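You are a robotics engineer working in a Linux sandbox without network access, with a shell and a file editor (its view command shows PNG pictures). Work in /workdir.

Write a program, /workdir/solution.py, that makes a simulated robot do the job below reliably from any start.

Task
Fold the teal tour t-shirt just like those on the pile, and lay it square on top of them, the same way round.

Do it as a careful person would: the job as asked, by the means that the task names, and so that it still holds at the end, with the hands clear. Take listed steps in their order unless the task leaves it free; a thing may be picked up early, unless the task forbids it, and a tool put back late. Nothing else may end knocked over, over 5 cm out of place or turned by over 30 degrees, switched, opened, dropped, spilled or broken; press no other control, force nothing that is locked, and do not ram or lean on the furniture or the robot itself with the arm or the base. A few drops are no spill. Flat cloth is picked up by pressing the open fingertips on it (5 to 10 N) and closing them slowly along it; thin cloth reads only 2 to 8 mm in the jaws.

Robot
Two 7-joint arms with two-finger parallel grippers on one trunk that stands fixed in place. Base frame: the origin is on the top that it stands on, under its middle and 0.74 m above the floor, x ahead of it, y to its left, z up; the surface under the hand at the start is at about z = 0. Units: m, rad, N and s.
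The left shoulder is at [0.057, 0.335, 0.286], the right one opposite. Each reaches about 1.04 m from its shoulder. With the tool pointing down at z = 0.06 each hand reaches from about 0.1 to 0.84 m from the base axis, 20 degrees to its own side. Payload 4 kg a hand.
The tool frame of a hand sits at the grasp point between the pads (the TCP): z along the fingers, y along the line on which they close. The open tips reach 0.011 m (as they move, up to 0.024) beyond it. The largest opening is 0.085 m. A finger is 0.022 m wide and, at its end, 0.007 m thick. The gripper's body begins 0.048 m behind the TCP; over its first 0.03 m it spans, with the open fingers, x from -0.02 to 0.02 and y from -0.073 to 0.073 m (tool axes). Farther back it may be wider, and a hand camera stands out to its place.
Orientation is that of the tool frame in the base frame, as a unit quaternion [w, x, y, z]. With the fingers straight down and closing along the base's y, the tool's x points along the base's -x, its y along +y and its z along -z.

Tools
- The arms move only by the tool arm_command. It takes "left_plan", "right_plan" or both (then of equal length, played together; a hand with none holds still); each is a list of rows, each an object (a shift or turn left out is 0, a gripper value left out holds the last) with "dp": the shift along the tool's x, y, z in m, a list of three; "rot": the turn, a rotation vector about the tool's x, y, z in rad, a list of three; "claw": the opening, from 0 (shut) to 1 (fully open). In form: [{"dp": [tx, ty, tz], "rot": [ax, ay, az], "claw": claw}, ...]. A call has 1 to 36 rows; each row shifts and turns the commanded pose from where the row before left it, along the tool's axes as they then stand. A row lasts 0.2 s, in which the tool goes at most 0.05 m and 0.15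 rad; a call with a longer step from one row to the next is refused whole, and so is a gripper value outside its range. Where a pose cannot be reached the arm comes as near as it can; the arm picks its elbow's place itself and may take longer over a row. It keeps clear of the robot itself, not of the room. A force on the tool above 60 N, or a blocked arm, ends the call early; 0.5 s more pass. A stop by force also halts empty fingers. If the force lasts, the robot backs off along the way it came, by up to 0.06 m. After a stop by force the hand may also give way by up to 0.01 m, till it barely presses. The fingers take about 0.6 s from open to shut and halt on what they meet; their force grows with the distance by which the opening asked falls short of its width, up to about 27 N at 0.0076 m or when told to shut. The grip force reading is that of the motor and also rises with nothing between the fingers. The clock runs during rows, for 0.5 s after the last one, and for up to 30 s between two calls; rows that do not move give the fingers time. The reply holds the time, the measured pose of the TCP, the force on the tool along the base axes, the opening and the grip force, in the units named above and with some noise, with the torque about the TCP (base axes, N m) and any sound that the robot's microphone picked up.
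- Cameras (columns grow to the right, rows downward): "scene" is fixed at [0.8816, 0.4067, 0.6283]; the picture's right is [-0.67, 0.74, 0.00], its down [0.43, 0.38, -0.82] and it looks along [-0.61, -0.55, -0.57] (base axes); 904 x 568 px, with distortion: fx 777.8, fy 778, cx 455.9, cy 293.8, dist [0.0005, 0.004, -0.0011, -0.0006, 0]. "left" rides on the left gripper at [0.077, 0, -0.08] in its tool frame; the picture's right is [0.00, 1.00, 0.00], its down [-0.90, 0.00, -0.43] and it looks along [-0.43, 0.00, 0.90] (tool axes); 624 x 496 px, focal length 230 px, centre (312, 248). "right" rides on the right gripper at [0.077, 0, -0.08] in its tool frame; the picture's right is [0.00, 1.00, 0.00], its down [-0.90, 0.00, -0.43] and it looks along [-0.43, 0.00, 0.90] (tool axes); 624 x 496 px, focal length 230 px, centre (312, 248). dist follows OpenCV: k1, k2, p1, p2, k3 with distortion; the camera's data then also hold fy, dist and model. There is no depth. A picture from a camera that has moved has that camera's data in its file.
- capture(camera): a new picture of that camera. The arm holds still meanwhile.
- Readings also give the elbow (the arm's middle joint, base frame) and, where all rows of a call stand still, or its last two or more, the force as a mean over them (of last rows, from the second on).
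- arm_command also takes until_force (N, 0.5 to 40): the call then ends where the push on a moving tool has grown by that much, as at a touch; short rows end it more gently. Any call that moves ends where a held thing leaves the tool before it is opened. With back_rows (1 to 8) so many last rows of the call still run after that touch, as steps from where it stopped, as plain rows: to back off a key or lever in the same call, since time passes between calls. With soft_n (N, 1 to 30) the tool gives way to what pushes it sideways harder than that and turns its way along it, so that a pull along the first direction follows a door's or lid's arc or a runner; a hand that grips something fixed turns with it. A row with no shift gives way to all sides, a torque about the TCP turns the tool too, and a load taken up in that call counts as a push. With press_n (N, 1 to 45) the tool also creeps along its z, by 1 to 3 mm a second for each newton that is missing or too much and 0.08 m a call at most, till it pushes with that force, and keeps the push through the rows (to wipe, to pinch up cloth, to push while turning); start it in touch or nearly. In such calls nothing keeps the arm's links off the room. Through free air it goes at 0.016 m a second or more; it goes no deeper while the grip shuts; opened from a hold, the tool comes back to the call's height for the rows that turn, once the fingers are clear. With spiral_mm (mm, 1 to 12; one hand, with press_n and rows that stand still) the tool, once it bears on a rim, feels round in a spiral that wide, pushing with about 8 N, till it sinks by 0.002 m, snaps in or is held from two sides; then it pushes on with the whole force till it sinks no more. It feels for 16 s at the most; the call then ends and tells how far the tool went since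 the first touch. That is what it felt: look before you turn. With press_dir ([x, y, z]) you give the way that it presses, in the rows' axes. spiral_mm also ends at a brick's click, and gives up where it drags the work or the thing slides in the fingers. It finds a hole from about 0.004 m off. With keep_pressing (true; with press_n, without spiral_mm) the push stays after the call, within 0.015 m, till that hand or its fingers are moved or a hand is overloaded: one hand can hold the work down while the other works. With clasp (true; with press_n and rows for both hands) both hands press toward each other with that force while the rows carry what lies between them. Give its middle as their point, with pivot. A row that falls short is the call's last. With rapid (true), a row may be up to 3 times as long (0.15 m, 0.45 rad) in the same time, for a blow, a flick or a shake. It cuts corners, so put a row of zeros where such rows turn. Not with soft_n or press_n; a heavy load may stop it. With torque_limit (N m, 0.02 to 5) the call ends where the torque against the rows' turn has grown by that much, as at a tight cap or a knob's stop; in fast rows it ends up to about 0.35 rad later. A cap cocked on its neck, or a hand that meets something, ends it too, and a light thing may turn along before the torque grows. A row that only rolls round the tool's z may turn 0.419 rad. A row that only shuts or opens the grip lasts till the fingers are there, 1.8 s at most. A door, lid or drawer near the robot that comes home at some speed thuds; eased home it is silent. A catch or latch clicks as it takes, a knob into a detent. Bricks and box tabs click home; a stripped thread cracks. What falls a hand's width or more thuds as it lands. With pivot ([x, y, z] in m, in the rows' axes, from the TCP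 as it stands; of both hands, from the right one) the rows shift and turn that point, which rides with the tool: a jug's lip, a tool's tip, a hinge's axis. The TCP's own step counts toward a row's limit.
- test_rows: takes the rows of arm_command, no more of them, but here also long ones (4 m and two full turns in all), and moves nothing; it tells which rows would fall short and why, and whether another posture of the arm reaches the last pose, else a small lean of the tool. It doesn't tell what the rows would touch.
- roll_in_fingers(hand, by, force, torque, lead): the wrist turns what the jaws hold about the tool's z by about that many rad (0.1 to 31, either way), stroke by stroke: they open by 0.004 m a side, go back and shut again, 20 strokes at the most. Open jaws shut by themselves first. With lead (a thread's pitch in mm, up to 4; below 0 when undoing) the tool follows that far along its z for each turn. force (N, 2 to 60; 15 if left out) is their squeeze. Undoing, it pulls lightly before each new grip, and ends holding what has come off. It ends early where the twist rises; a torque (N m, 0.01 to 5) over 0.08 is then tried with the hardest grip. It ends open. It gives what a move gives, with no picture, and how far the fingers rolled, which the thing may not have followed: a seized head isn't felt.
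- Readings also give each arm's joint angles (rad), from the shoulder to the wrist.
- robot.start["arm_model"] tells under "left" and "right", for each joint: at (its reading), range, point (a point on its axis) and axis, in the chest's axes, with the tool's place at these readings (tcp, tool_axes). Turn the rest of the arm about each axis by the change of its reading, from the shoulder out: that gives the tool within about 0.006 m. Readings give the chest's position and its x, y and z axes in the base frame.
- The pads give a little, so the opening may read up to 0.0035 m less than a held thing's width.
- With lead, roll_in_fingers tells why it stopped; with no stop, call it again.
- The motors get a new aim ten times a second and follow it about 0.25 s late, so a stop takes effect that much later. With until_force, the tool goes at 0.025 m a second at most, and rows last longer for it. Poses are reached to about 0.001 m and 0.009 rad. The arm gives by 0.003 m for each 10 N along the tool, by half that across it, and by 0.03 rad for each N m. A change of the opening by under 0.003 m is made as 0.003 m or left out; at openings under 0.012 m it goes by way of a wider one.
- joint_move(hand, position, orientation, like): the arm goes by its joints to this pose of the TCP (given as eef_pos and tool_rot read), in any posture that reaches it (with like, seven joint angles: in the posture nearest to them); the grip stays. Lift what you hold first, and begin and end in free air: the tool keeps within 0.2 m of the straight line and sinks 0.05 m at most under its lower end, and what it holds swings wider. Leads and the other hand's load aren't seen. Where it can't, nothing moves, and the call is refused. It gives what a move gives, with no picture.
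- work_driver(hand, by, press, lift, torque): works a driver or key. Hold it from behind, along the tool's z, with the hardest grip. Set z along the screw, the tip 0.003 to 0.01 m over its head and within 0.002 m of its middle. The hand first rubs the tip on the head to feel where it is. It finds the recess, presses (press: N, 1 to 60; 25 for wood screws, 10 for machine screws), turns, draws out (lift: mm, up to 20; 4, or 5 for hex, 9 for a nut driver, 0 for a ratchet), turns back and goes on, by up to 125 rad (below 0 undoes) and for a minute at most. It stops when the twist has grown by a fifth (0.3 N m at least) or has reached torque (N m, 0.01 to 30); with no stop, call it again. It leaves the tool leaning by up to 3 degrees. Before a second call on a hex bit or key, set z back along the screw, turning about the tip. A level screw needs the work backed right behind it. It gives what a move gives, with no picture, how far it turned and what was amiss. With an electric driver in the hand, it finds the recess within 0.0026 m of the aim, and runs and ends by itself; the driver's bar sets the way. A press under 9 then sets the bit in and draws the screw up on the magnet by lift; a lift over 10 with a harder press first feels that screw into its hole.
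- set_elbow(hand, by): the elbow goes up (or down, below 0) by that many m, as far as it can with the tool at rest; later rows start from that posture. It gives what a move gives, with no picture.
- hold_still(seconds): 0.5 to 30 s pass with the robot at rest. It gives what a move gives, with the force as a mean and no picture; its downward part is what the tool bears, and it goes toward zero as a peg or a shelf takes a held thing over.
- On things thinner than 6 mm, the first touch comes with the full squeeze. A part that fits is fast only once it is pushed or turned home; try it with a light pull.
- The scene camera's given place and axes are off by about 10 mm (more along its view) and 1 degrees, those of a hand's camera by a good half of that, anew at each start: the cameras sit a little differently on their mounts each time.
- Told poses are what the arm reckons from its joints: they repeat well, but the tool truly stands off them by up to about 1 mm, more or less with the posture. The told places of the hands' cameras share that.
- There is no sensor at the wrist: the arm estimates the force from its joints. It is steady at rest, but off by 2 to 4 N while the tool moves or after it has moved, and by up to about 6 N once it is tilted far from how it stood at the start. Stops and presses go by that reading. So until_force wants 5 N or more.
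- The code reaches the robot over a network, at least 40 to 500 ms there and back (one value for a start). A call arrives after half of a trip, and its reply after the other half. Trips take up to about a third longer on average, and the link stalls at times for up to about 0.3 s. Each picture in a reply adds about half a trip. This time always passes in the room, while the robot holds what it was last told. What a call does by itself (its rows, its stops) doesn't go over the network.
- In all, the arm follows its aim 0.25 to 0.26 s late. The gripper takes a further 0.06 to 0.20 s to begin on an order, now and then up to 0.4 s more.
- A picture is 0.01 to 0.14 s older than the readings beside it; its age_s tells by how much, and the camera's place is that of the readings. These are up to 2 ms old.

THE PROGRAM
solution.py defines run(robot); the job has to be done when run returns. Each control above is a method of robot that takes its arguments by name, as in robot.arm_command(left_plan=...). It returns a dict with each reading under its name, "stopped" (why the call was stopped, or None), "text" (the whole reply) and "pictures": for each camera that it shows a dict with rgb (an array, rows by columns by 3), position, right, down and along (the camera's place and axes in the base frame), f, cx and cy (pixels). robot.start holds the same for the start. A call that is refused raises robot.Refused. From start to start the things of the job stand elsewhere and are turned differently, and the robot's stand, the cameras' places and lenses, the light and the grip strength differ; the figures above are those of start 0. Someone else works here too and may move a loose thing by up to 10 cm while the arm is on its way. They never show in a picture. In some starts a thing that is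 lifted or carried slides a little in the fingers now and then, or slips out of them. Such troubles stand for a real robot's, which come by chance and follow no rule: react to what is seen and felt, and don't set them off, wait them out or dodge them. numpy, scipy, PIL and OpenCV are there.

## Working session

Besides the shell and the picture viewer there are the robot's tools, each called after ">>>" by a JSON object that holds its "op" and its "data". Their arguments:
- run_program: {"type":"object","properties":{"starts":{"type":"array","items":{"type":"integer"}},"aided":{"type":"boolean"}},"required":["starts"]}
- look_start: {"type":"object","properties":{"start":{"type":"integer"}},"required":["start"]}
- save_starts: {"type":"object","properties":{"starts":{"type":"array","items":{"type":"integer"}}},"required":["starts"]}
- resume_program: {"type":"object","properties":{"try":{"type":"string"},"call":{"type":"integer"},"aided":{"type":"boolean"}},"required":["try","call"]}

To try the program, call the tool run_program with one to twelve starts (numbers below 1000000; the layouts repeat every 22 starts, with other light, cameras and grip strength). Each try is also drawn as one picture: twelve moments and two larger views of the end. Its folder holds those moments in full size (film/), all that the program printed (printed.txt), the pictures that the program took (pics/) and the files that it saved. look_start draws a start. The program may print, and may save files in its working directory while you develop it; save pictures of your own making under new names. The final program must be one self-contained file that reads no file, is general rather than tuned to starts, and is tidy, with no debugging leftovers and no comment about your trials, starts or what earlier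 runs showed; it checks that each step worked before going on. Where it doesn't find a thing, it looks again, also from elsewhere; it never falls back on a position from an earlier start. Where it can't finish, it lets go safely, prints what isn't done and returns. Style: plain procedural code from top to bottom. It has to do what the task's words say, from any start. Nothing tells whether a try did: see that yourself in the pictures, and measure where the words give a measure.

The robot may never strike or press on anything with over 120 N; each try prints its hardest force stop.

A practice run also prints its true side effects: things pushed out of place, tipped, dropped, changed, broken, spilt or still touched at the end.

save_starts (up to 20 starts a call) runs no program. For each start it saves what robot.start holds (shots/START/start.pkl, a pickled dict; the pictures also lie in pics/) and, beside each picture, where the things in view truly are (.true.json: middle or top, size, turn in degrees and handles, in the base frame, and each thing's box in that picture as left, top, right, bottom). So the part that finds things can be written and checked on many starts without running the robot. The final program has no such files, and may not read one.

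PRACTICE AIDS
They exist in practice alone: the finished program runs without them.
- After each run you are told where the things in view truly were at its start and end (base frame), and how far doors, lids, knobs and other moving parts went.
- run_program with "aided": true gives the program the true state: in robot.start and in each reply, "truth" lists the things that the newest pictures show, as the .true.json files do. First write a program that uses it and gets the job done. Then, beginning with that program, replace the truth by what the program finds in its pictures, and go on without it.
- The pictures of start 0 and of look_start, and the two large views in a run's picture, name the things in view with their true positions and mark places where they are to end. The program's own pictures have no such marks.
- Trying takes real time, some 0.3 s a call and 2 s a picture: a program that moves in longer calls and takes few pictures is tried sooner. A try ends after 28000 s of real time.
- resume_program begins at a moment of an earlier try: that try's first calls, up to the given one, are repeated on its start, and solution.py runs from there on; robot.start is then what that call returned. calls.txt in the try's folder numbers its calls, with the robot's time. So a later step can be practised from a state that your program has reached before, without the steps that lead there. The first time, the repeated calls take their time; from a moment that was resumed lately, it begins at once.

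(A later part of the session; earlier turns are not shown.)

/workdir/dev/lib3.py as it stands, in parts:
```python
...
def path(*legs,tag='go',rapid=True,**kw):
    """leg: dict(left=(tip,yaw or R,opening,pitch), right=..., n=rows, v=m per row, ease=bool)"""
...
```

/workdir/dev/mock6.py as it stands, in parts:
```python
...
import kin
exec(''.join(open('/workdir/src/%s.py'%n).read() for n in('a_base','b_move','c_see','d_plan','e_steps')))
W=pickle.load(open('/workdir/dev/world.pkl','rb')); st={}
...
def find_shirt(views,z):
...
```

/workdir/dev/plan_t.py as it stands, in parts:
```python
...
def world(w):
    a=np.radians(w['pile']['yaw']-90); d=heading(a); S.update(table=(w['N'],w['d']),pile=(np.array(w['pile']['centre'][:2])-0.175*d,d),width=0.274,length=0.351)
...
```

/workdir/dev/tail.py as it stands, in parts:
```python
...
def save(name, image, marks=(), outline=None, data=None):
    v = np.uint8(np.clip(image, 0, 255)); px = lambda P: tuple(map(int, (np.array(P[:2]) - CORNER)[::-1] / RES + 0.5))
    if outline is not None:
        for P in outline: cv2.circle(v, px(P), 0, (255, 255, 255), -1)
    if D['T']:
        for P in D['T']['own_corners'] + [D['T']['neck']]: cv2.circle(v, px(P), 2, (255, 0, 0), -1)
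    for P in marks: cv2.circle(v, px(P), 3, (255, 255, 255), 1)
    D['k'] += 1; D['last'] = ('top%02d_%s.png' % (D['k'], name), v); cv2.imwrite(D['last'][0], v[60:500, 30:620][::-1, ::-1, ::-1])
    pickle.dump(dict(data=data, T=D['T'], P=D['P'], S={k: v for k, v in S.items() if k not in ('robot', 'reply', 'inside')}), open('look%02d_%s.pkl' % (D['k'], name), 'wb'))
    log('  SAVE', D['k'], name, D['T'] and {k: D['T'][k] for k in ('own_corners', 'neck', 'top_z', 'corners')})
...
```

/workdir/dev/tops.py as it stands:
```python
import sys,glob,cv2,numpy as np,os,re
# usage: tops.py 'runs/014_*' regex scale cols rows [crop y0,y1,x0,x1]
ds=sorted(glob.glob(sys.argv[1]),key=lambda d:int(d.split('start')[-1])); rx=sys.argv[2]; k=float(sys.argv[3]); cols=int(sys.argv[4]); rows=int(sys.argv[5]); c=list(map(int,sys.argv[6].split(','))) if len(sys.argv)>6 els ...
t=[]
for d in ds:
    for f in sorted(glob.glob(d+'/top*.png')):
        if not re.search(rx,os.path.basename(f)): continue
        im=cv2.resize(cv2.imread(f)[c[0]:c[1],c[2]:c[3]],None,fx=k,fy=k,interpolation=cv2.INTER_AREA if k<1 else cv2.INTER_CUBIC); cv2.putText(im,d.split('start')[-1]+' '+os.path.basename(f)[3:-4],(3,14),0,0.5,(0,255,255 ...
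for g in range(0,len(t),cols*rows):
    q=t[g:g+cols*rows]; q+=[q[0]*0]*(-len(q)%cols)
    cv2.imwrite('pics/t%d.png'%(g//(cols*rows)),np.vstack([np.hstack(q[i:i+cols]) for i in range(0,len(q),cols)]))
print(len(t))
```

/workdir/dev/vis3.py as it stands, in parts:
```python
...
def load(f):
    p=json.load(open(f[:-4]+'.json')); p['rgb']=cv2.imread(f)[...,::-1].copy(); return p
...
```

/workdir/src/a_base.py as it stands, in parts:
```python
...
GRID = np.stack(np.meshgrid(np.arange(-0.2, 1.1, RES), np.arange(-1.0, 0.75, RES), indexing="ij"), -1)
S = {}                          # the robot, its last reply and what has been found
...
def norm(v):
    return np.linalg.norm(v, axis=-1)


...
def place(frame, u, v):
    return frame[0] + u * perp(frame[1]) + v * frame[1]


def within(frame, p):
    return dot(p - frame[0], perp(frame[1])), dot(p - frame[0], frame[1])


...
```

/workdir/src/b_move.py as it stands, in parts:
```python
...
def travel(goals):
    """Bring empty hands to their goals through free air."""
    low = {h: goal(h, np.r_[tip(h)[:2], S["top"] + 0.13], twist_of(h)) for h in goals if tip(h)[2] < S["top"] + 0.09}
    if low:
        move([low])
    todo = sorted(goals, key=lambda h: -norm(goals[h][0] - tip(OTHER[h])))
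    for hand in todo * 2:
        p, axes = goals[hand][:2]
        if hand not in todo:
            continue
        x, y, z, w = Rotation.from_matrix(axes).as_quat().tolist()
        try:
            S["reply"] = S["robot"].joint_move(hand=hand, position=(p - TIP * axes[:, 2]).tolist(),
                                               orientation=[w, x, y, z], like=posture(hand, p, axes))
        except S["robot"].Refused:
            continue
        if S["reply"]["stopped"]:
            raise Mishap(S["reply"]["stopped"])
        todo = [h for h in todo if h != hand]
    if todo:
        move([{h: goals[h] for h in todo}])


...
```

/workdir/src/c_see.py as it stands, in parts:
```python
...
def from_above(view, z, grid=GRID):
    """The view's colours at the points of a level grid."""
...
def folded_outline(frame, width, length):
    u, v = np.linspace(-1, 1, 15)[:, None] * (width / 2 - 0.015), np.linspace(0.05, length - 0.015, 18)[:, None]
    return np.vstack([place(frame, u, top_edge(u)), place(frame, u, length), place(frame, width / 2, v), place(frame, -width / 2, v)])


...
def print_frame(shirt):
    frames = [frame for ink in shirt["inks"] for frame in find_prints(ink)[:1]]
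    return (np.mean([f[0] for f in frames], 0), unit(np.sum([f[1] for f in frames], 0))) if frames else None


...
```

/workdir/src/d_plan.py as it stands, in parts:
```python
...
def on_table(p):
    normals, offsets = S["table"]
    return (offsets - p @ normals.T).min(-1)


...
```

```bash
cd /workdir; cat > dev/zoom.py <<'E'
# usage: zoom.py glob name-regex  : aligned high-res views of halved / stacked shirts -> pics/z0.png
import sys,glob,pickle,re,os
exec(''.join(open('/workdir/src/%s.py'%n).read() for n in('a_base','b_move','c_see','d_plan','e_steps')))
cols=int(sys.argv[3]) if len(sys.argv)>3 else 4; res=float(sys.argv[4]) if len(sys.argv)>4 else 0.0015
tiles=[]
for d in sorted(glob.glob(sys.argv[1]),key=lambda d:int(d.split('start')[-1])):
    for f in sorted(glob.glob(d+'/look*.pkl')):
        if not re.search(sys.argv[2],os.path.basename(f)): continue
        L=pickle.load(open(f,'rb')); S.clear(); S.update(L['S']); S['inside']=on_table(GRID); views=[v for v in L['data'] if v]
        on=('stack' in f or 'tidy' in f or 'check' in f) and 'look' in f
        if on: F,z,w=S['pile'],S['top']+0.015,0.22; views=views[:1]
        else:
            sh=find_shirt(views,0.012); F=sh and print_frame(sh); z,w=0.012,0.38
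            if not F: continue
            views=[min(views,key=lambda v:norm(np.array(v[1]['position'][:2])-place(F,0,0.2)))]
        v,u=np.meshgrid(np.arange(-0.07,0.45,res),np.arange(-w,w,res),indexing='ij')
        im=from_above(views[0],z,place(F,u[...,None],v[...,None])); im=np.uint8(np.clip(im*1.35,0,255))[...,::-1].copy()
        px=lambda a,b:(int((a+w)/res),int((b+0.07)/res))
        for P in folded_outline(F,S['width'],S['length']): cv2.circle(im,px(*within(F,P)),1,(255,255,255),-1)
        if L['T']:
            for i,P in enumerate(L['T']['own_corners']+[L['T']['neck']]): cv2.circle(im,px(*within(F,np.array(P[:2]))),3,[(0,0,255),(0,0,255),(255,0,255),(255,0,255),(0,255,255)][i],-1)
        cv2.putText(im,d.split('start')[-1]+' '+os.path.basename(f)[4:-4]+(' z%.3f'%L['T']['top_z'] if L['T'] else ''),(3,14),0,0.5,(0,0,0),2); tiles.append(im)
W=max(t.shape[1] for t in tiles); tiles=[np.pad(t,((0,0),(0,W-t.shape[1]),(0,0))) for t in tiles]; tiles+=[tiles[0]*0]*(-len(tiles)%cols)
cv2.imwrite('/workdir/pics/z0.png',np.vstack([np.hstack(tiles[i:i+cols]) for i in range(0,len(tiles),cols)])); print(len(tiles))
E
python3 dev/zoom.py 'runs/015_*' halve 4
```

```text
8
```

View /workdir/pics/z0.png

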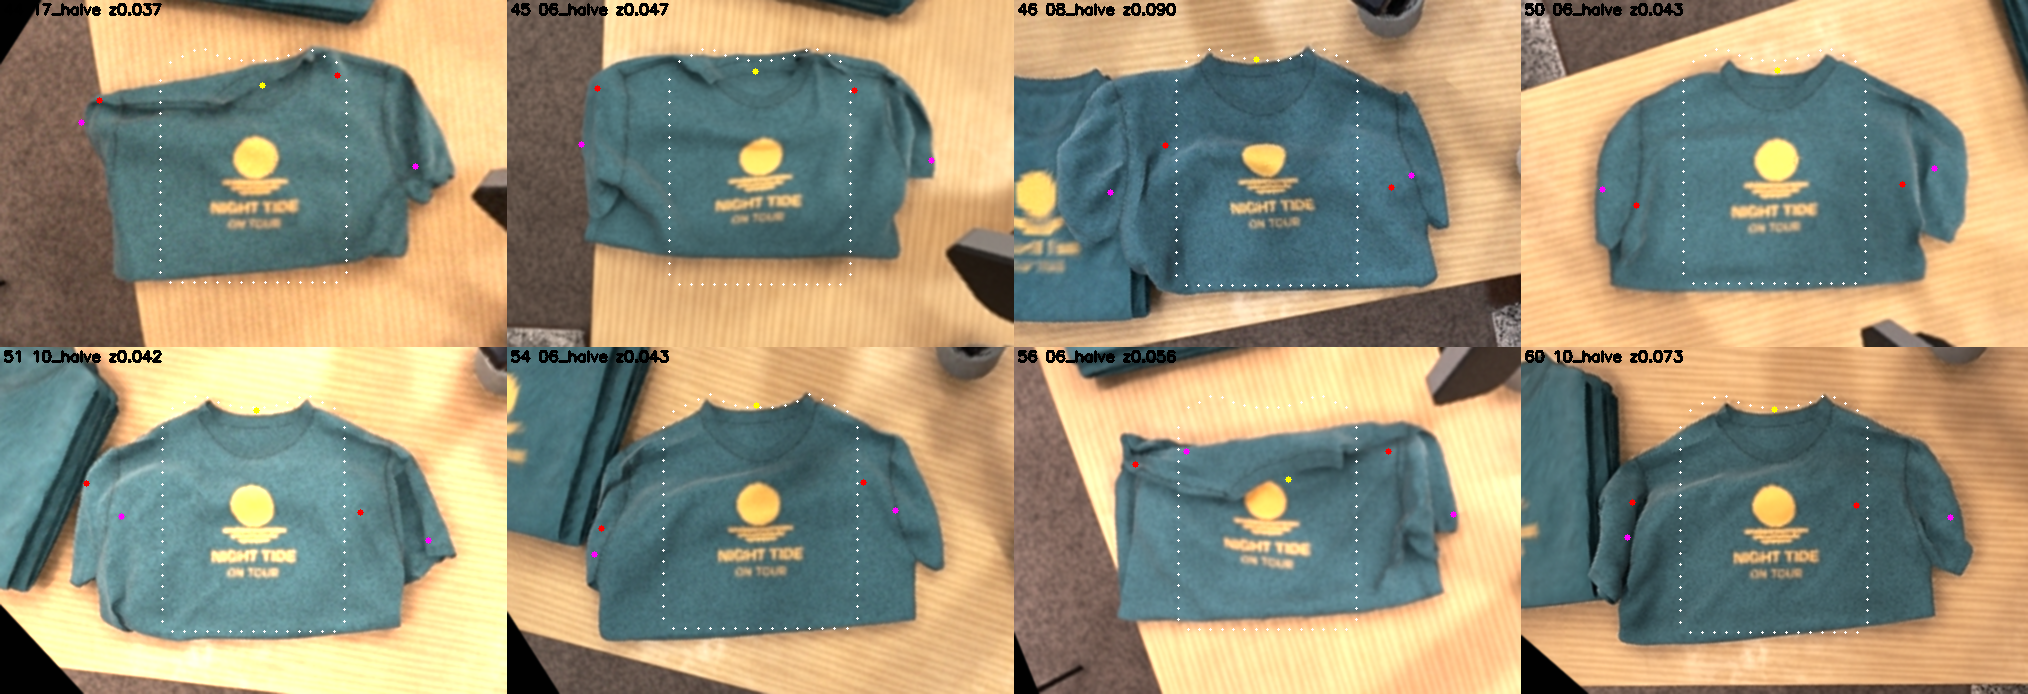

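```bash
cd /workdir; python3 dev/zoom.py 'runs/015_*' stacked 4 0.0011; python3 dev/tops.py 'runs/014_*' 'jap' 2.2 4 2 40,280,60,330
```

```text
8
9
```

View /workdir/pics/z0.png

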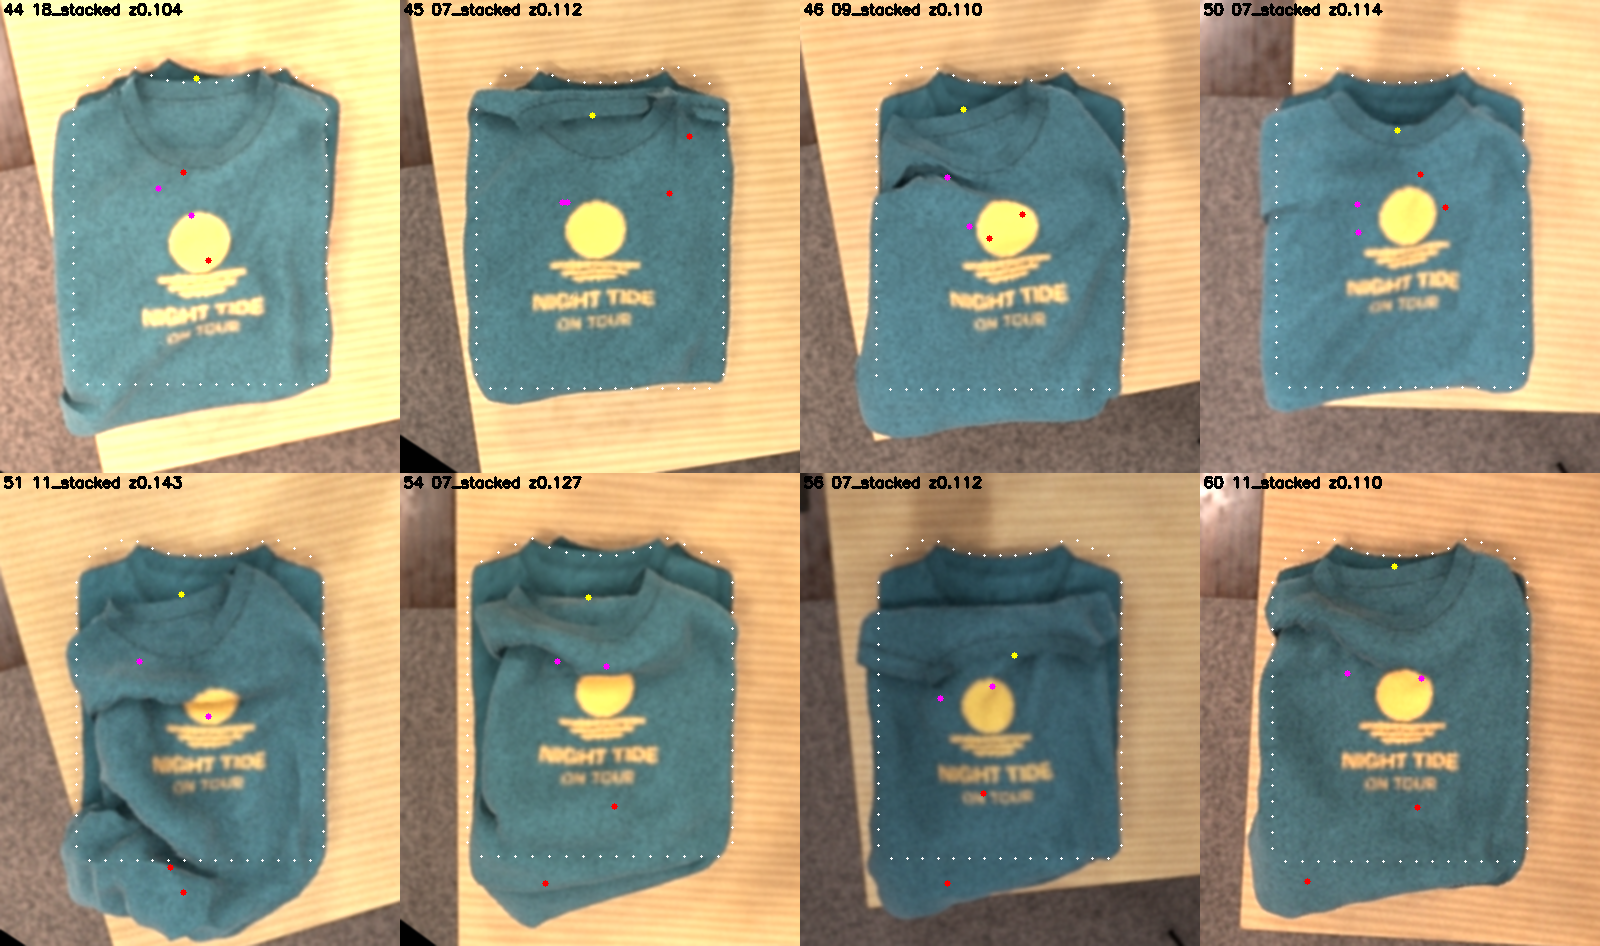

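View /workdir/pics/t0.png

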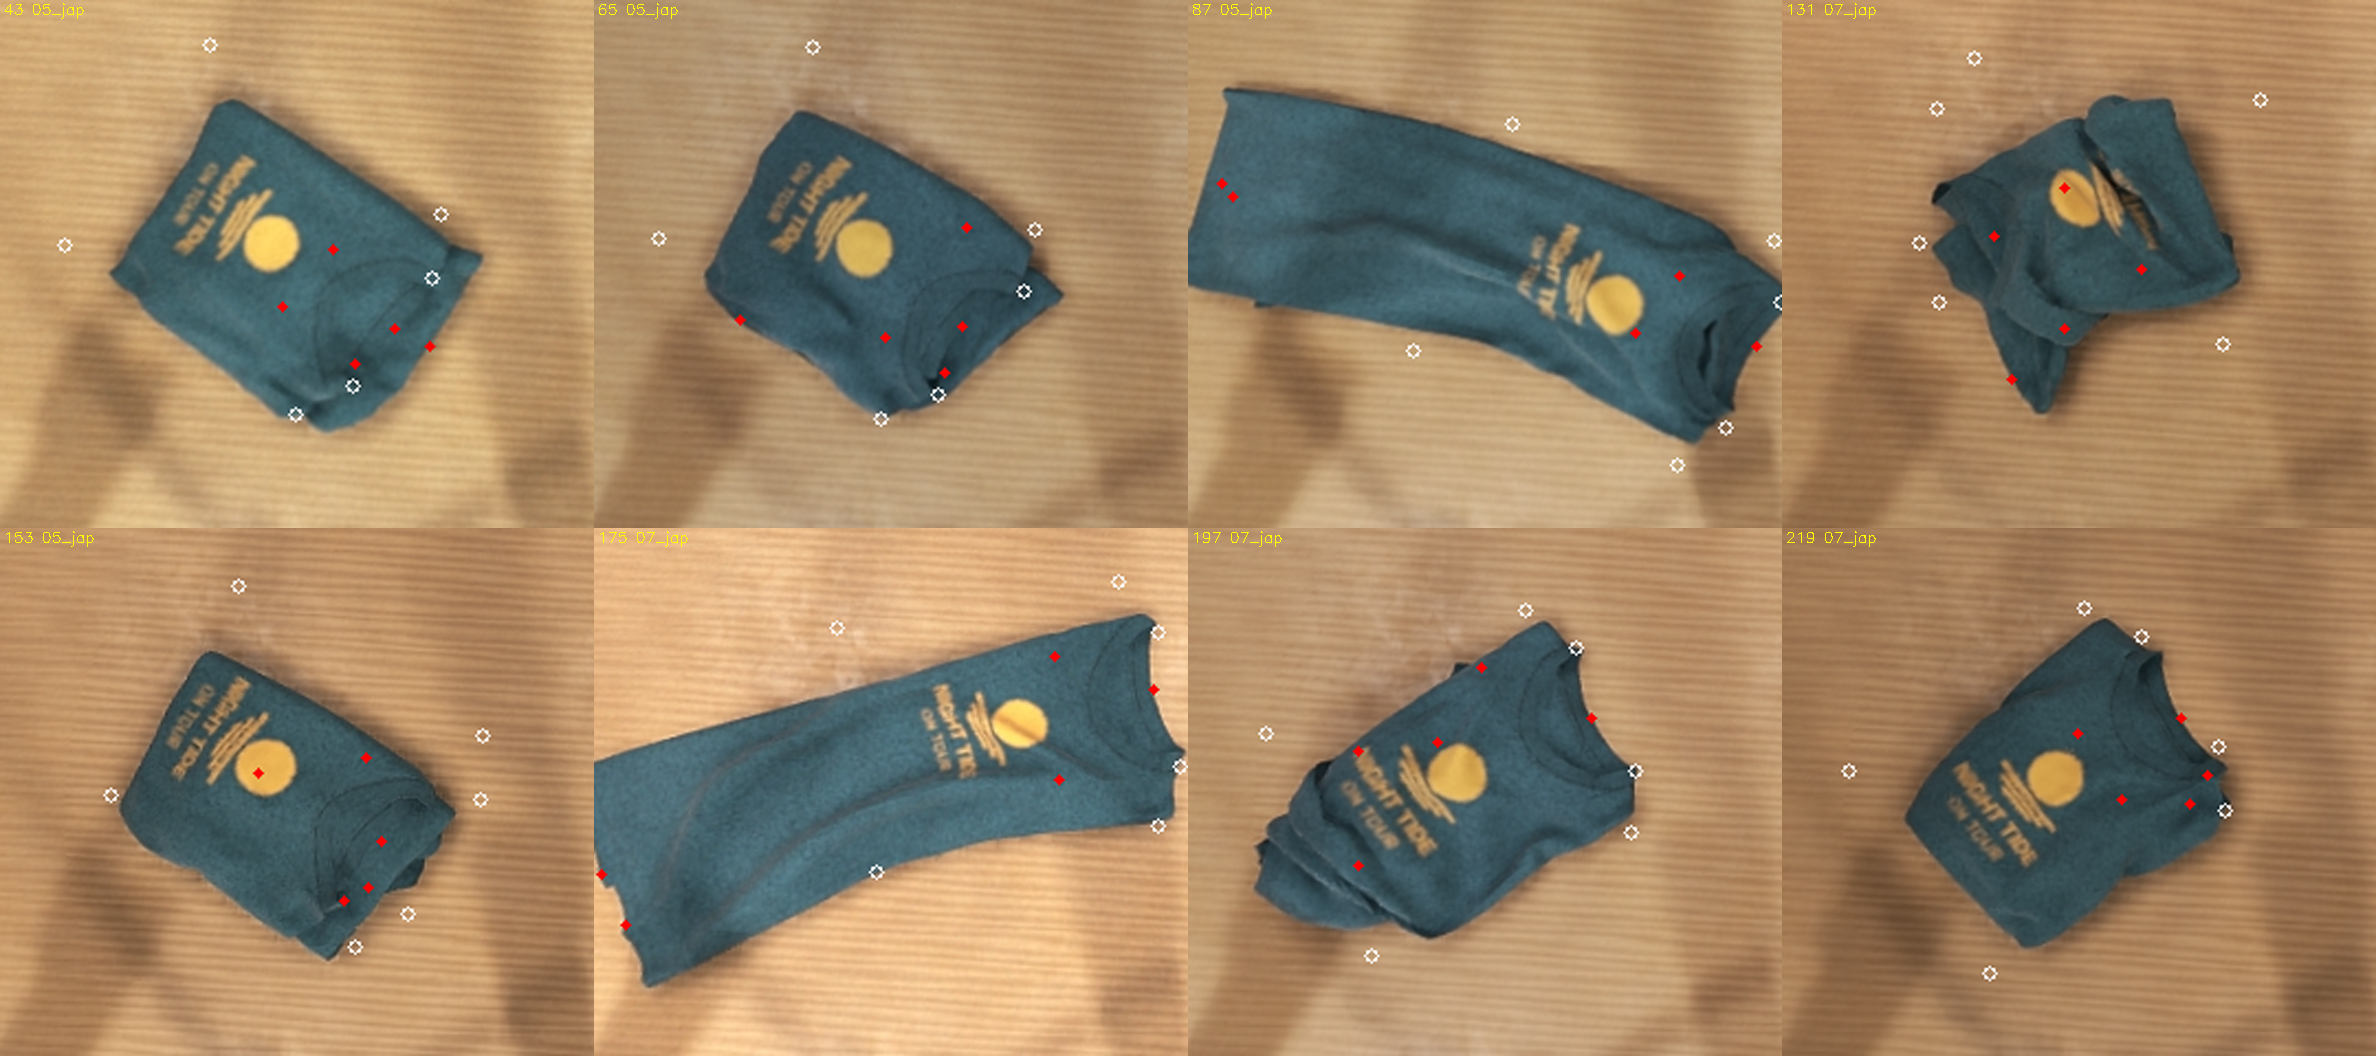

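View /workdir/runs/015_start50/film.png

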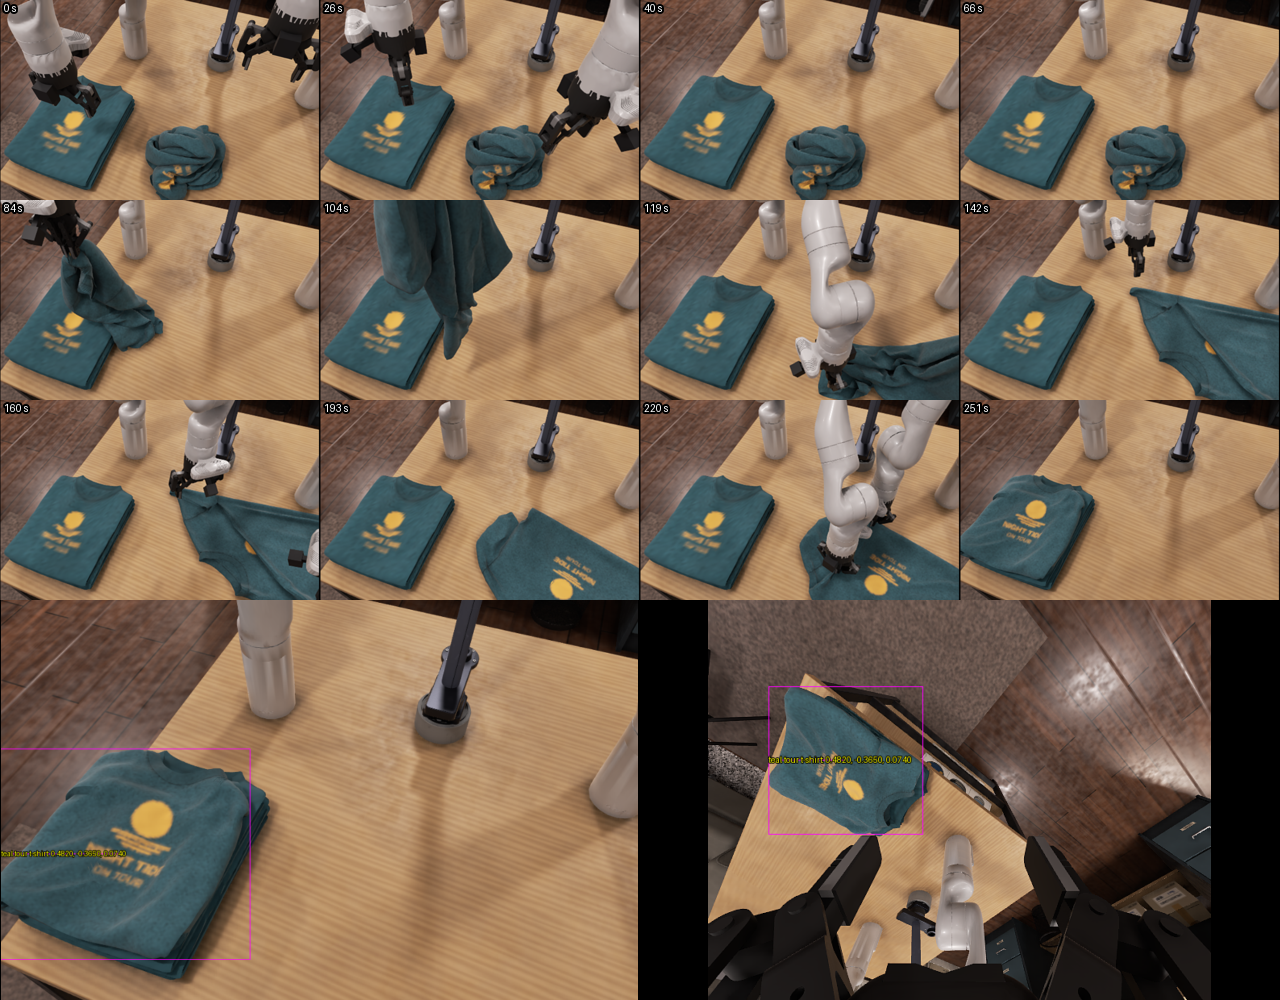

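```bash
cd /workdir; cat dev/plan_t.py; cat dev/mock6.py
```

```text
import pickle,time,sys
exec(open('src/a_base.py').read()+open('src/d_plan.py').read())
W=pickle.load(open('dev/world.pkl','rb')); r=0.005
px=lambda P:np.int32(np.stack([(0.72-np.array(P)[...,1])/r,(1.0-np.array(P)[...,0])/r],-1))
def world(w):
    a=np.radians(w['pile']['yaw']-90); d=heading(a); S.update(table=(w['N'],w['d']),pile=(np.array(w['pile']['centre'][:2])-0.175*d,d),width=0.274,length=0.351)
def base(i):
    gx,gy=np.meshgrid(1.0-np.arange(240)*r,0.72-np.arange(310)*r,indexing='ij'); P=np.stack([gx,gy],-1); im=np.zeros((240,310,3),np.uint8); im[on_table(P)>0]=(90,150,190); im[off_pile(P)<0]=(90,80,30); im[off_robot(P)<0]=255
    cv2.putText(im,'%d'%i,(3,16),0,0.6,(0,255,255),1); return im
if __name__=='__main__':
  T=[];T2=[]
  for i,w in W.items():
    world(w); t=time.time(); im=base(i); im2=base(i); out=[]
    for h,col in(('left',(0,0,255)),('right',(255,0,0))):
        f,m=hang_site(h); cv2.arrowedLine(im,tuple(map(int,px(f[0]))),tuple(map(int,px(place(f,0,0.44)))),col,1,tipLength=0.05); out.append('hang %s %.3f'%(h[0],m))
        f,m,side=spread_site(h); Q=[place(f,side*SIDE[h]*(0.365-x),y) for x,y in((0,0),(0.03,0.2),(0.08,0.33),(0.14,0.36),(0.2,0.42),(0.35,0.44),(0.54,0.44),(0.54,0.3),(0.48,0.27),(0.73,0))]; cv2.polylines(im2,[px(Q)],True,col,1); out.append('spread %s %.3f'%(h[0],m))
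    for s,col in((1,(0,160,0)),(-1,(255,0,255))):
        f,m=halve_site(s); cv2.polylines(im,[px([place(f,u,v) for u,v in((0,0.02),(0.077,0),(0.23,0.08),(0.23,0.35),(-0.23,0.35),(-0.23,0.08),(-0.077,0))])],True,col,1); out.append('half %+d %.3f %d'%(s,m,np.degrees(angle(f[1]))))
    print(i,*out,'t %.1f'%(time.time()-t),sep=' | '); T.append(im); T2.append(im2)
  for t,n in((T,'s'),(T2,'s2')):
    t+=[im*0]*3; cv2.imwrite('pics/%s.png'%n,np.vstack([np.hstack(t[i:i+5]) for i in range(0,25,5)]))
import sys,os,pickle; sys.path[:0]=['/workdir/dev']
import kin
exec(''.join(open('/workdir/src/%s.py'%n).read() for n in('a_base','b_move','c_see','d_plan','e_steps')))
W=pickle.load(open('/workdir/dev/world.pkl','rb')); st={}
HALF=[(0,0.021),(0.04,0.017),(0.062,0.009),(0.077,0),(0.206,0.066),(0.361,0.189),(0.268,0.305),(0.23,0.286),(0.233,0.665)]; FULL=HALF+[(-u,v) for u,v in HALF[::-1]]
def poly(P):
    m=np.zeros(GRID.shape[:2],np.uint8); cv2.fillPoly(m,[np.int32(((np.array(P)-CORNER)/RES)[:,::-1].round())],1); return m>0
def find_shirt(views,z):
    k=st['state']; ink=np.zeros(GRID.shape[:2])
    if k=='gone': return None
    if k=='heap': c=np.array(w['heap']['centre'][:2]); m=(norm(GRID-c)<0.1)|poly([w['heap']['neck'][:2],c+[0,0.06],w['heap']['own_corners'][0][:2],c-[0,0.06]])
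    if k=='hang': f=S['hang'][st['hand']][0]; v=st['v']; m=poly([place(f,0.04,v),place(f,0.08,v+0.25),place(f,-0.08,v+0.25)]+([place(f,-0.08,v)] if st['n']%2==0 else []))
    if k=='diag':
        m=poly([place(st['F'],*p) for p in FULL])&((GRID-st['end'])@st['out']>-0.02)
        if st['face']>0: ink[norm(GRID-place(st['F'],0,SUN_V))<0.03]=1
    if k=='half': m=poly([place(st['F'],*p) for p in FULL])&(within(st['F'],GRID)[1]<0.351)
    hid=off_pile(GRID)<0.015; m&=~hid&(S['inside']>-0.01)
    return dict(mask=m,points=GRID[m],outline=contour(m),hidden=hid,inks=[ink])
def capture(h): return h,None
calibrate=lambda v:None; find_table=lambda v:(w['N'],w['d']); pile_height=lambda a,v:0.055; from_above=lambda *a:None; materials=lambda *a:(None,GRID[...,0]>9); print_frame=lambda s:st['F']
def find_pile(v,near=None):
    d=heading(np.radians(w['pile']['yaw']-90)); return (np.array(w['pile']['centre'][:2])-0.175*d,d),0.274,0.351
def check(): over_pile()
oh,ol,ov=hang,lay_between,lay
def hang(h,low): st.update(state='hang',hand=h,n=st['n']+1,v=0.1 if st['n']==0 else 0.0); return oh(h,low)
def lay_between(h):
    if SLEEVE: h=SLEEVE
    e=ol(h); n=S['spread'][h][0][1]; x=-SIDE[h]*heading(e[3]); o=e[:2]-0.365*x
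    a,b=o+0.058*x+0.19*n,o+0.36*x+0.44*n; l=unit(b-a); d=perp(l)*np.sign(perp(l)@-n); st.update(state='diag',F=((a+b)/2-0.066*d,d),end=e[:2],out=n,face=-S['spread'][h][2]*CHIR); return e
def lay(end,out,track):
    ov(end,out,track); st.update(state='half',F=(end[:2]-HOLD_V*out,out))
    want={h:end[:2]+SIDE[h]*end[4]/2*heading(end[3]) for h in HANDS}
    short=max(norm(goal(h,np.r_[want[h]+s*out,end[2]+z],0)[0][:2]-want[h]-s*out) for h in HANDS for s,z in track)
    if short>0.01: print('   clipped by %.3f'%short,sys._getframe(1).f_code.co_name)
def halve(spots,side,old=halve): print('   halve side',side,'t %.0f'%m.t); return old(spots,side)
class M(kin.Mock):
    def arm_command(s,**k):
        s.flag=False; r=super().arm_command(**k)
        if s.flag:
            f=sys._getframe(2); names=[]
            while f and f.f_code.co_name!='run': names.append(f.f_code.co_name); f=f.f_back
            print('        in','<'.join(names[:4]),[np.round(r[h+'_eef_pos'],2).tolist() for h in HANDS],[r[h+'_joint angles'] for h in HANDS] if V else '')
        return r
SLEEVE=os.environ.get('SLEEVE'); CHIR=int(os.environ.get('CHIR',1)); V=os.environ.get('V'); ATTEMPTS=1
for i in (list(map(int,sys.argv[1:])) or range(22)):
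    w=W[i]; m=M(i); m.start['time']=0; st.clear(); st.update(state='heap',n=0); print('=====',i); run(m); print('   t %.0f'%m.t)
```

```bash
cd /workdir; python3 dev/tops.py 'runs/015_*' 'hang' 0.5 9 7 0,440,60,500; grep -E "WIDTH|SAVE .* hang" runs/015_*/log.txt | wc -l
```

```text
56
112
```

View /workdir/pics/t0.png

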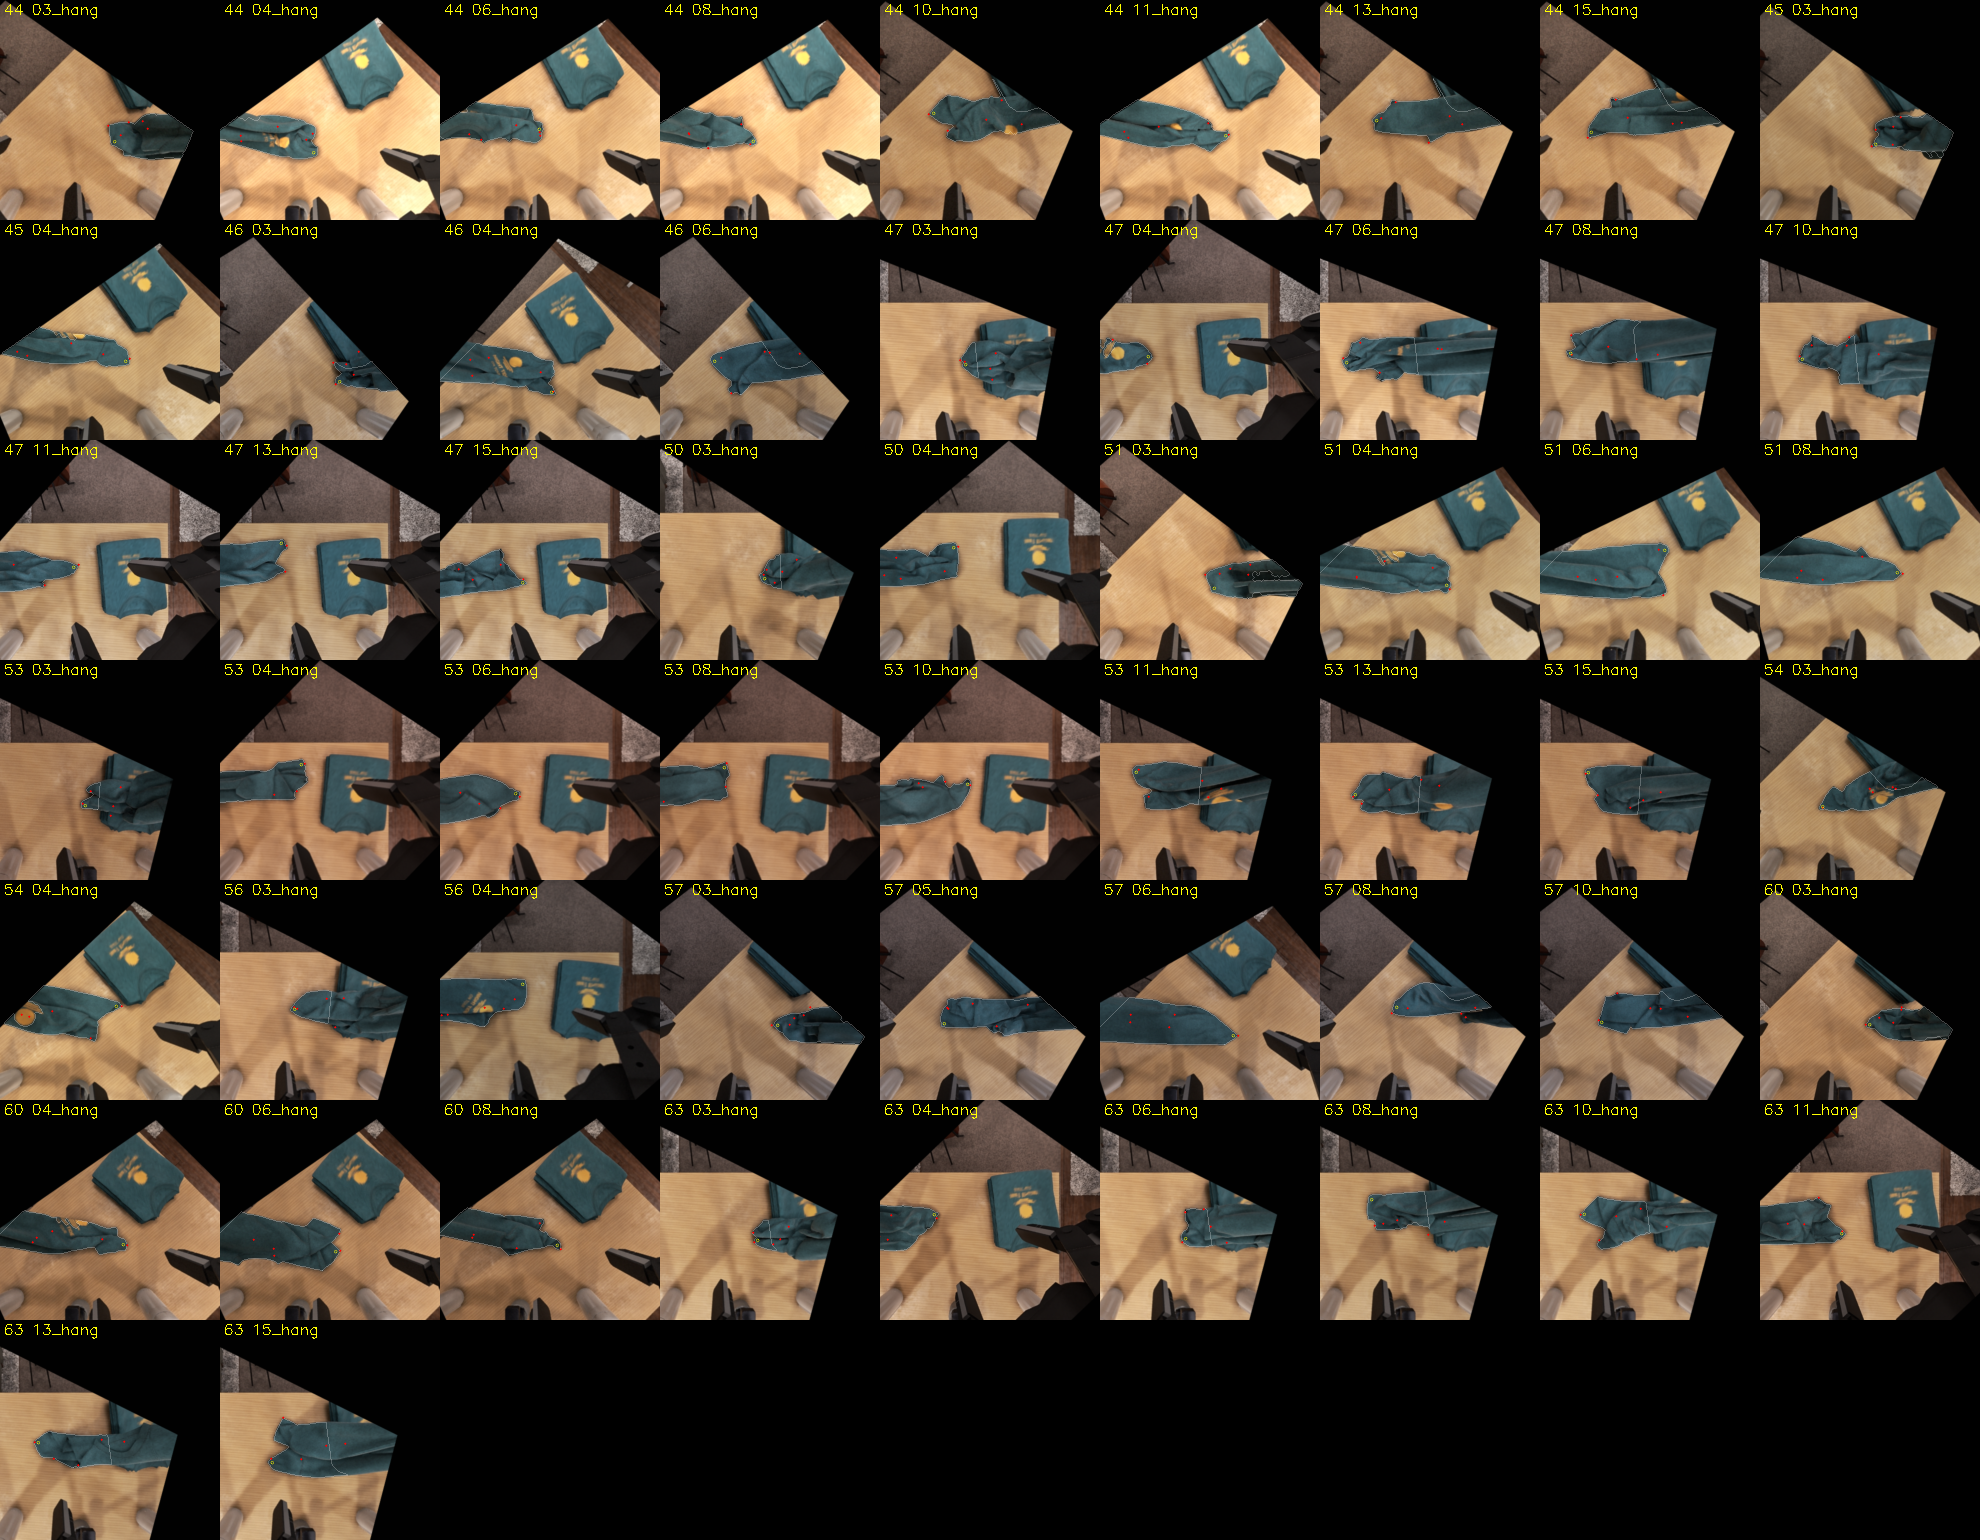

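```bash
cd /workdir; python3 dev/plan_t.py; python3 - <<'E'
import pickle,numpy as np
W=pickle.load(open('dev/world.pkl','rb'))
for i,w in W.items():
    a=np.radians(w['pile']['yaw']-90); d=np.array([np.cos(a),np.sin(a)]); c=np.array(w['pile']['centre'][:2]); l=np.array([-d[1],d[0]])
    P=lambda u,v:c+u*l+(v-0.178)*d
    print(i,np.round(c,3),round(w['pile']['yaw']-90,1),'L reach to BL %.2f BR %.2f  R reach TL %.2f TR %.2f BR %.2f'%tuple(np.linalg.norm(p-b) for p,b in((P(.137,.34),[.06,.33]),(P(-.137,.34),[.06,.33]),(P(.137,.06),[.06,-.33]),(P(-.137,.06),[.06,-.33]),(P(-.137,.34),[.06,-.33]))),'table',np.round(np.degrees(np.arctan2(w['N'][0][1],w['N'][0][0])),1),np.round(w['d'],2))
E
```

```text
0 | hang l 0.074 | spread l 0.057 | hang r 0.080 | spread r 0.019 | half +1 0.046 62 | half -1 0.037 135 | t 1.4
1 | hang l 0.076 | spread l 0.056 | hang r 0.080 | spread r 0.019 | half +1 0.049 59 | half -1 0.041 132 | t 1.4
2 | hang l 0.014 | spread l -0.011 | hang r 0.064 | spread r -0.022 | half +1 -0.011 35 | half -1 -0.033 160 | t 1.1
3 | hang l 0.059 | spread l 0.007 | hang r 0.077 | spread r 0.036 | half +1 0.019 82 | half -1 0.017 172 | t 1.3
4 | hang l 0.079 | spread l 0.081 | hang r 0.080 | spread r 0.032 | half +1 0.058 65 | half -1 0.049 133 | t 1.4
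5 | hang l 0.047 | spread l 0.005 | hang r 0.039 | spread r -0.025 | half +1 0.005 12 | half -1 -0.011 134 | t 1.1
6 | hang l 0.078 | spread l 0.046 | hang r 0.080 | spread r 0.069 | half +1 0.047 72 | half -1 0.026 157 | t 1.4
7 | hang l 0.074 | spread l 0.054 | hang r 0.079 | spread r 0.005 | half +1 0.050 54 | half -1 0.042 122 | t 1.3
8 | hang l 0.033 | spread l -0.008 | hang r 0.068 | spread r -0.025 | half +1 -0.003 42 | half -1 -0.018 160 | t 1.1
9 | hang l 0.065 | spread l 0.015 | hang r 0.078 | spread r 0.036 | half +1 0.022 77 | half -1 0.017 172 | t 1.3
10 | hang l 0.068 | spread l 0.045 | hang r 0.079 | spread r 0.019 | half +1 0.026 66 | half -1 0.018 135 | t 1.3
11 | hang l 0.056 | spread l 0.021 | hang r 0.059 | spread r 0.019 | half +1 0.000 10 | half -1 -0.003 180 | t 1.2
12 | hang l 0.074 | spread l 0.045 | hang r 0.079 | spread r 0.064 | half +1 0.045 74 | half -1 0.026 157 | t 1.3
13 | hang l 0.056 | spread l 0.015 | hang r 0.076 | spread r -0.009 | half +1 0.024 46 | half -1 0.005 154 | t 1.2
14 | hang l -0.001 | spread l -0.033 | hang r 0.047 | spread r -0.034 | half +1 -0.026 29 | half -1 -0.047 -170 | t 1.0
15 | hang l 0.064 | spread l 0.020 | hang r 0.039 | spread r -0.025 | half +1 0.024 13 | half -1 -0.003 117 | t 1.1
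16 | hang l 0.066 | spread l 0.030 | hang r 0.079 | spread r 0.005 | half +1 0.033 52 | half -1 0.019 132 | t 1.3
17 | hang l 0.069 | spread l 0.035 | hang r 0.070 | spread r -0.011 | half +1 0.038 40 | half -1 0.025 130 | t 1.2
18 | hang l 0.078 | spread l 0.057 | hang r 0.080 | spread r 0.019 | half +1 0.052 62 | half -1 0.041 136 | t 1.4
19 | hang l 0.073 | spread l 0.046 | hang r 0.079 | spread r 0.067 | half +1 0.043 77 | half -1 0.026 157 | t 1.4
20 | hang l 0.075 | spread l 0.064 | hang r 0.070 | spread r -0.011 | half +1 0.047 42 | half -1 0.031 119 | t 1.2
21 | hang l 0.080 | spread l 0.111 | hang r 0.080 | spread r 0.066 | half +1 0.060 70 | half -1 0.057 112 | t 1.4
0 [ 0.694 -0.292] 28.0 L reach to BL 0.83 BR 1.07  R reach TL 0.48 TR 0.61 BR 0.84 table 45.0 [0.59 0.4  0.45 0.91]
1 [ 0.681 -0.306] 36.0 L reach to BL 0.80 BR 1.06  R reach TL 0.45 TR 0.63 BR 0.83 table 45.0 [0.59 0.4  0.45 0.91]
2 [ 0.523 -0.244] 33.0 L reach to BL 0.64 BR 0.90  R reach TL 0.32 TR 0.45 BR 0.68 table 45.0 [0.45 0.56 0.6  0.76]
3 [ 0.357 -0.24 ] 5.0 L reach to BL 0.61 BR 0.84  R reach TL 0.27 TR 0.20 BR 0.47 table 0.0 [0.64 0.86 0.39 0.45]
4 [ 0.787 -0.262] 54.0 L reach to BL 0.81 BR 1.08  R reach TL 0.55 TR 0.78 BR 0.94 table 45.0 [0.64 0.35 0.39 0.95]
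5 [ 0.613 -0.423] 53.0 L reach to BL 0.77 BR 1.04  R reach TL 0.39 TR 0.65 BR 0.76 table 45.0 [0.34 0.35 0.7  0.95]
6 [ 0.453 -0.36 ] 1.0 L reach to BL 0.78 BR 0.99  R reach TL 0.29 TR 0.32 BR 0.58 table 0.0 [0.69 0.8  0.34 0.5 ]
7 [ 0.687 -0.375] 28.0 L reach to BL 0.87 BR 1.12  R reach TL 0.46 TR 0.63 BR 0.84 table 45.0 [0.54 0.35 0.49 0.95]
8 [ 0.576 -0.244] 54.0 L reach to BL 0.62 BR 0.89  R reach TL 0.34 TR 0.56 BR 0.73 table 45.0 [0.45 0.56 0.59 0.75]
9 [ 0.371 -0.255] -5.0 L reach to BL 0.67 BR 0.87  R reach TL 0.30 TR 0.19 BR 0.47 table 0.0 [0.64 0.86 0.39 0.45]
10 [ 0.616 -0.246] 41.0 L reach to BL 0.69 BR 0.96  R reach TL 0.39 TR 0.57 BR 0.77 table 45.0 [0.59 0.49 0.45 0.81]
11 [0.622 0.027] 32.0 L reach to BL 0.63 BR 0.84  R reach TL 0.57 TR 0.56 BR 0.84 table 45.0 [0.69 0.7  0.34 0.6 ]
12 [ 0.437 -0.31 ] -6.0 L reach to BL 0.76 BR 0.95  R reach TL 0.32 TR 0.27 BR 0.54 table 0.0 [0.69 0.8  0.35 0.5 ]
13 [ 0.66  -0.256] 46.0 L reach to BL 0.72 BR 0.99  R reach TL 0.43 TR 0.63 BR 0.82 table 45.0 [0.49 0.51 0.54 0.81]
14 [ 0.482 -0.259] 43.0 L reach to BL 0.59 BR 0.86  R reach TL 0.26 TR 0.44 BR 0.64 table 45.0 [0.39 0.6  0.64 0.7 ]
15 [ 0.638 -0.58 ] 53.0 L reach to BL 0.90 BR 1.17  R reach TL 0.48 TR 0.75 BR 0.81 table 45.0 [0.34 0.25 0.69 1.05]
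16 [ 0.627 -0.29 ] 49.0 L reach to BL 0.70 BR 0.97  R reach TL 0.39 TR 0.61 BR 0.78 table 45.0 [0.54 0.46 0.49 0.86]
17 [ 0.679 -0.409] 41.0 L reach to BL 0.84 BR 1.11  R reach TL 0.44 TR 0.67 BR 0.83 table 45.0 [0.45 0.35 0.59 0.95]
18 [ 0.722 -0.285] 59.0 L reach to BL 0.75 BR 1.02  R reach TL 0.48 TR 0.73 BR 0.87 table 45.0 [0.59 0.4  0.45 0.91]
19 [ 0.481 -0.296] 7.0 L reach to BL 0.74 BR 0.95  R reach TL 0.33 TR 0.34 BR 0.60 table 0.0 [0.69 0.8  0.34 0.5 ]
20 [ 0.781 -0.448] 39.0 L reach to BL 0.95 BR 1.22  R reach TL 0.55 TR 0.78 BR 0.94 table 45.0 [0.45 0.25 0.59 1.05]
21 [ 0.536 -0.707] 4.0 L reach to BL 1.09 BR 1.33  R reach TL 0.43 TR 0.64 BR 0.82 table 0.0 [0.79 0.4  0.24 0.9 ]
```

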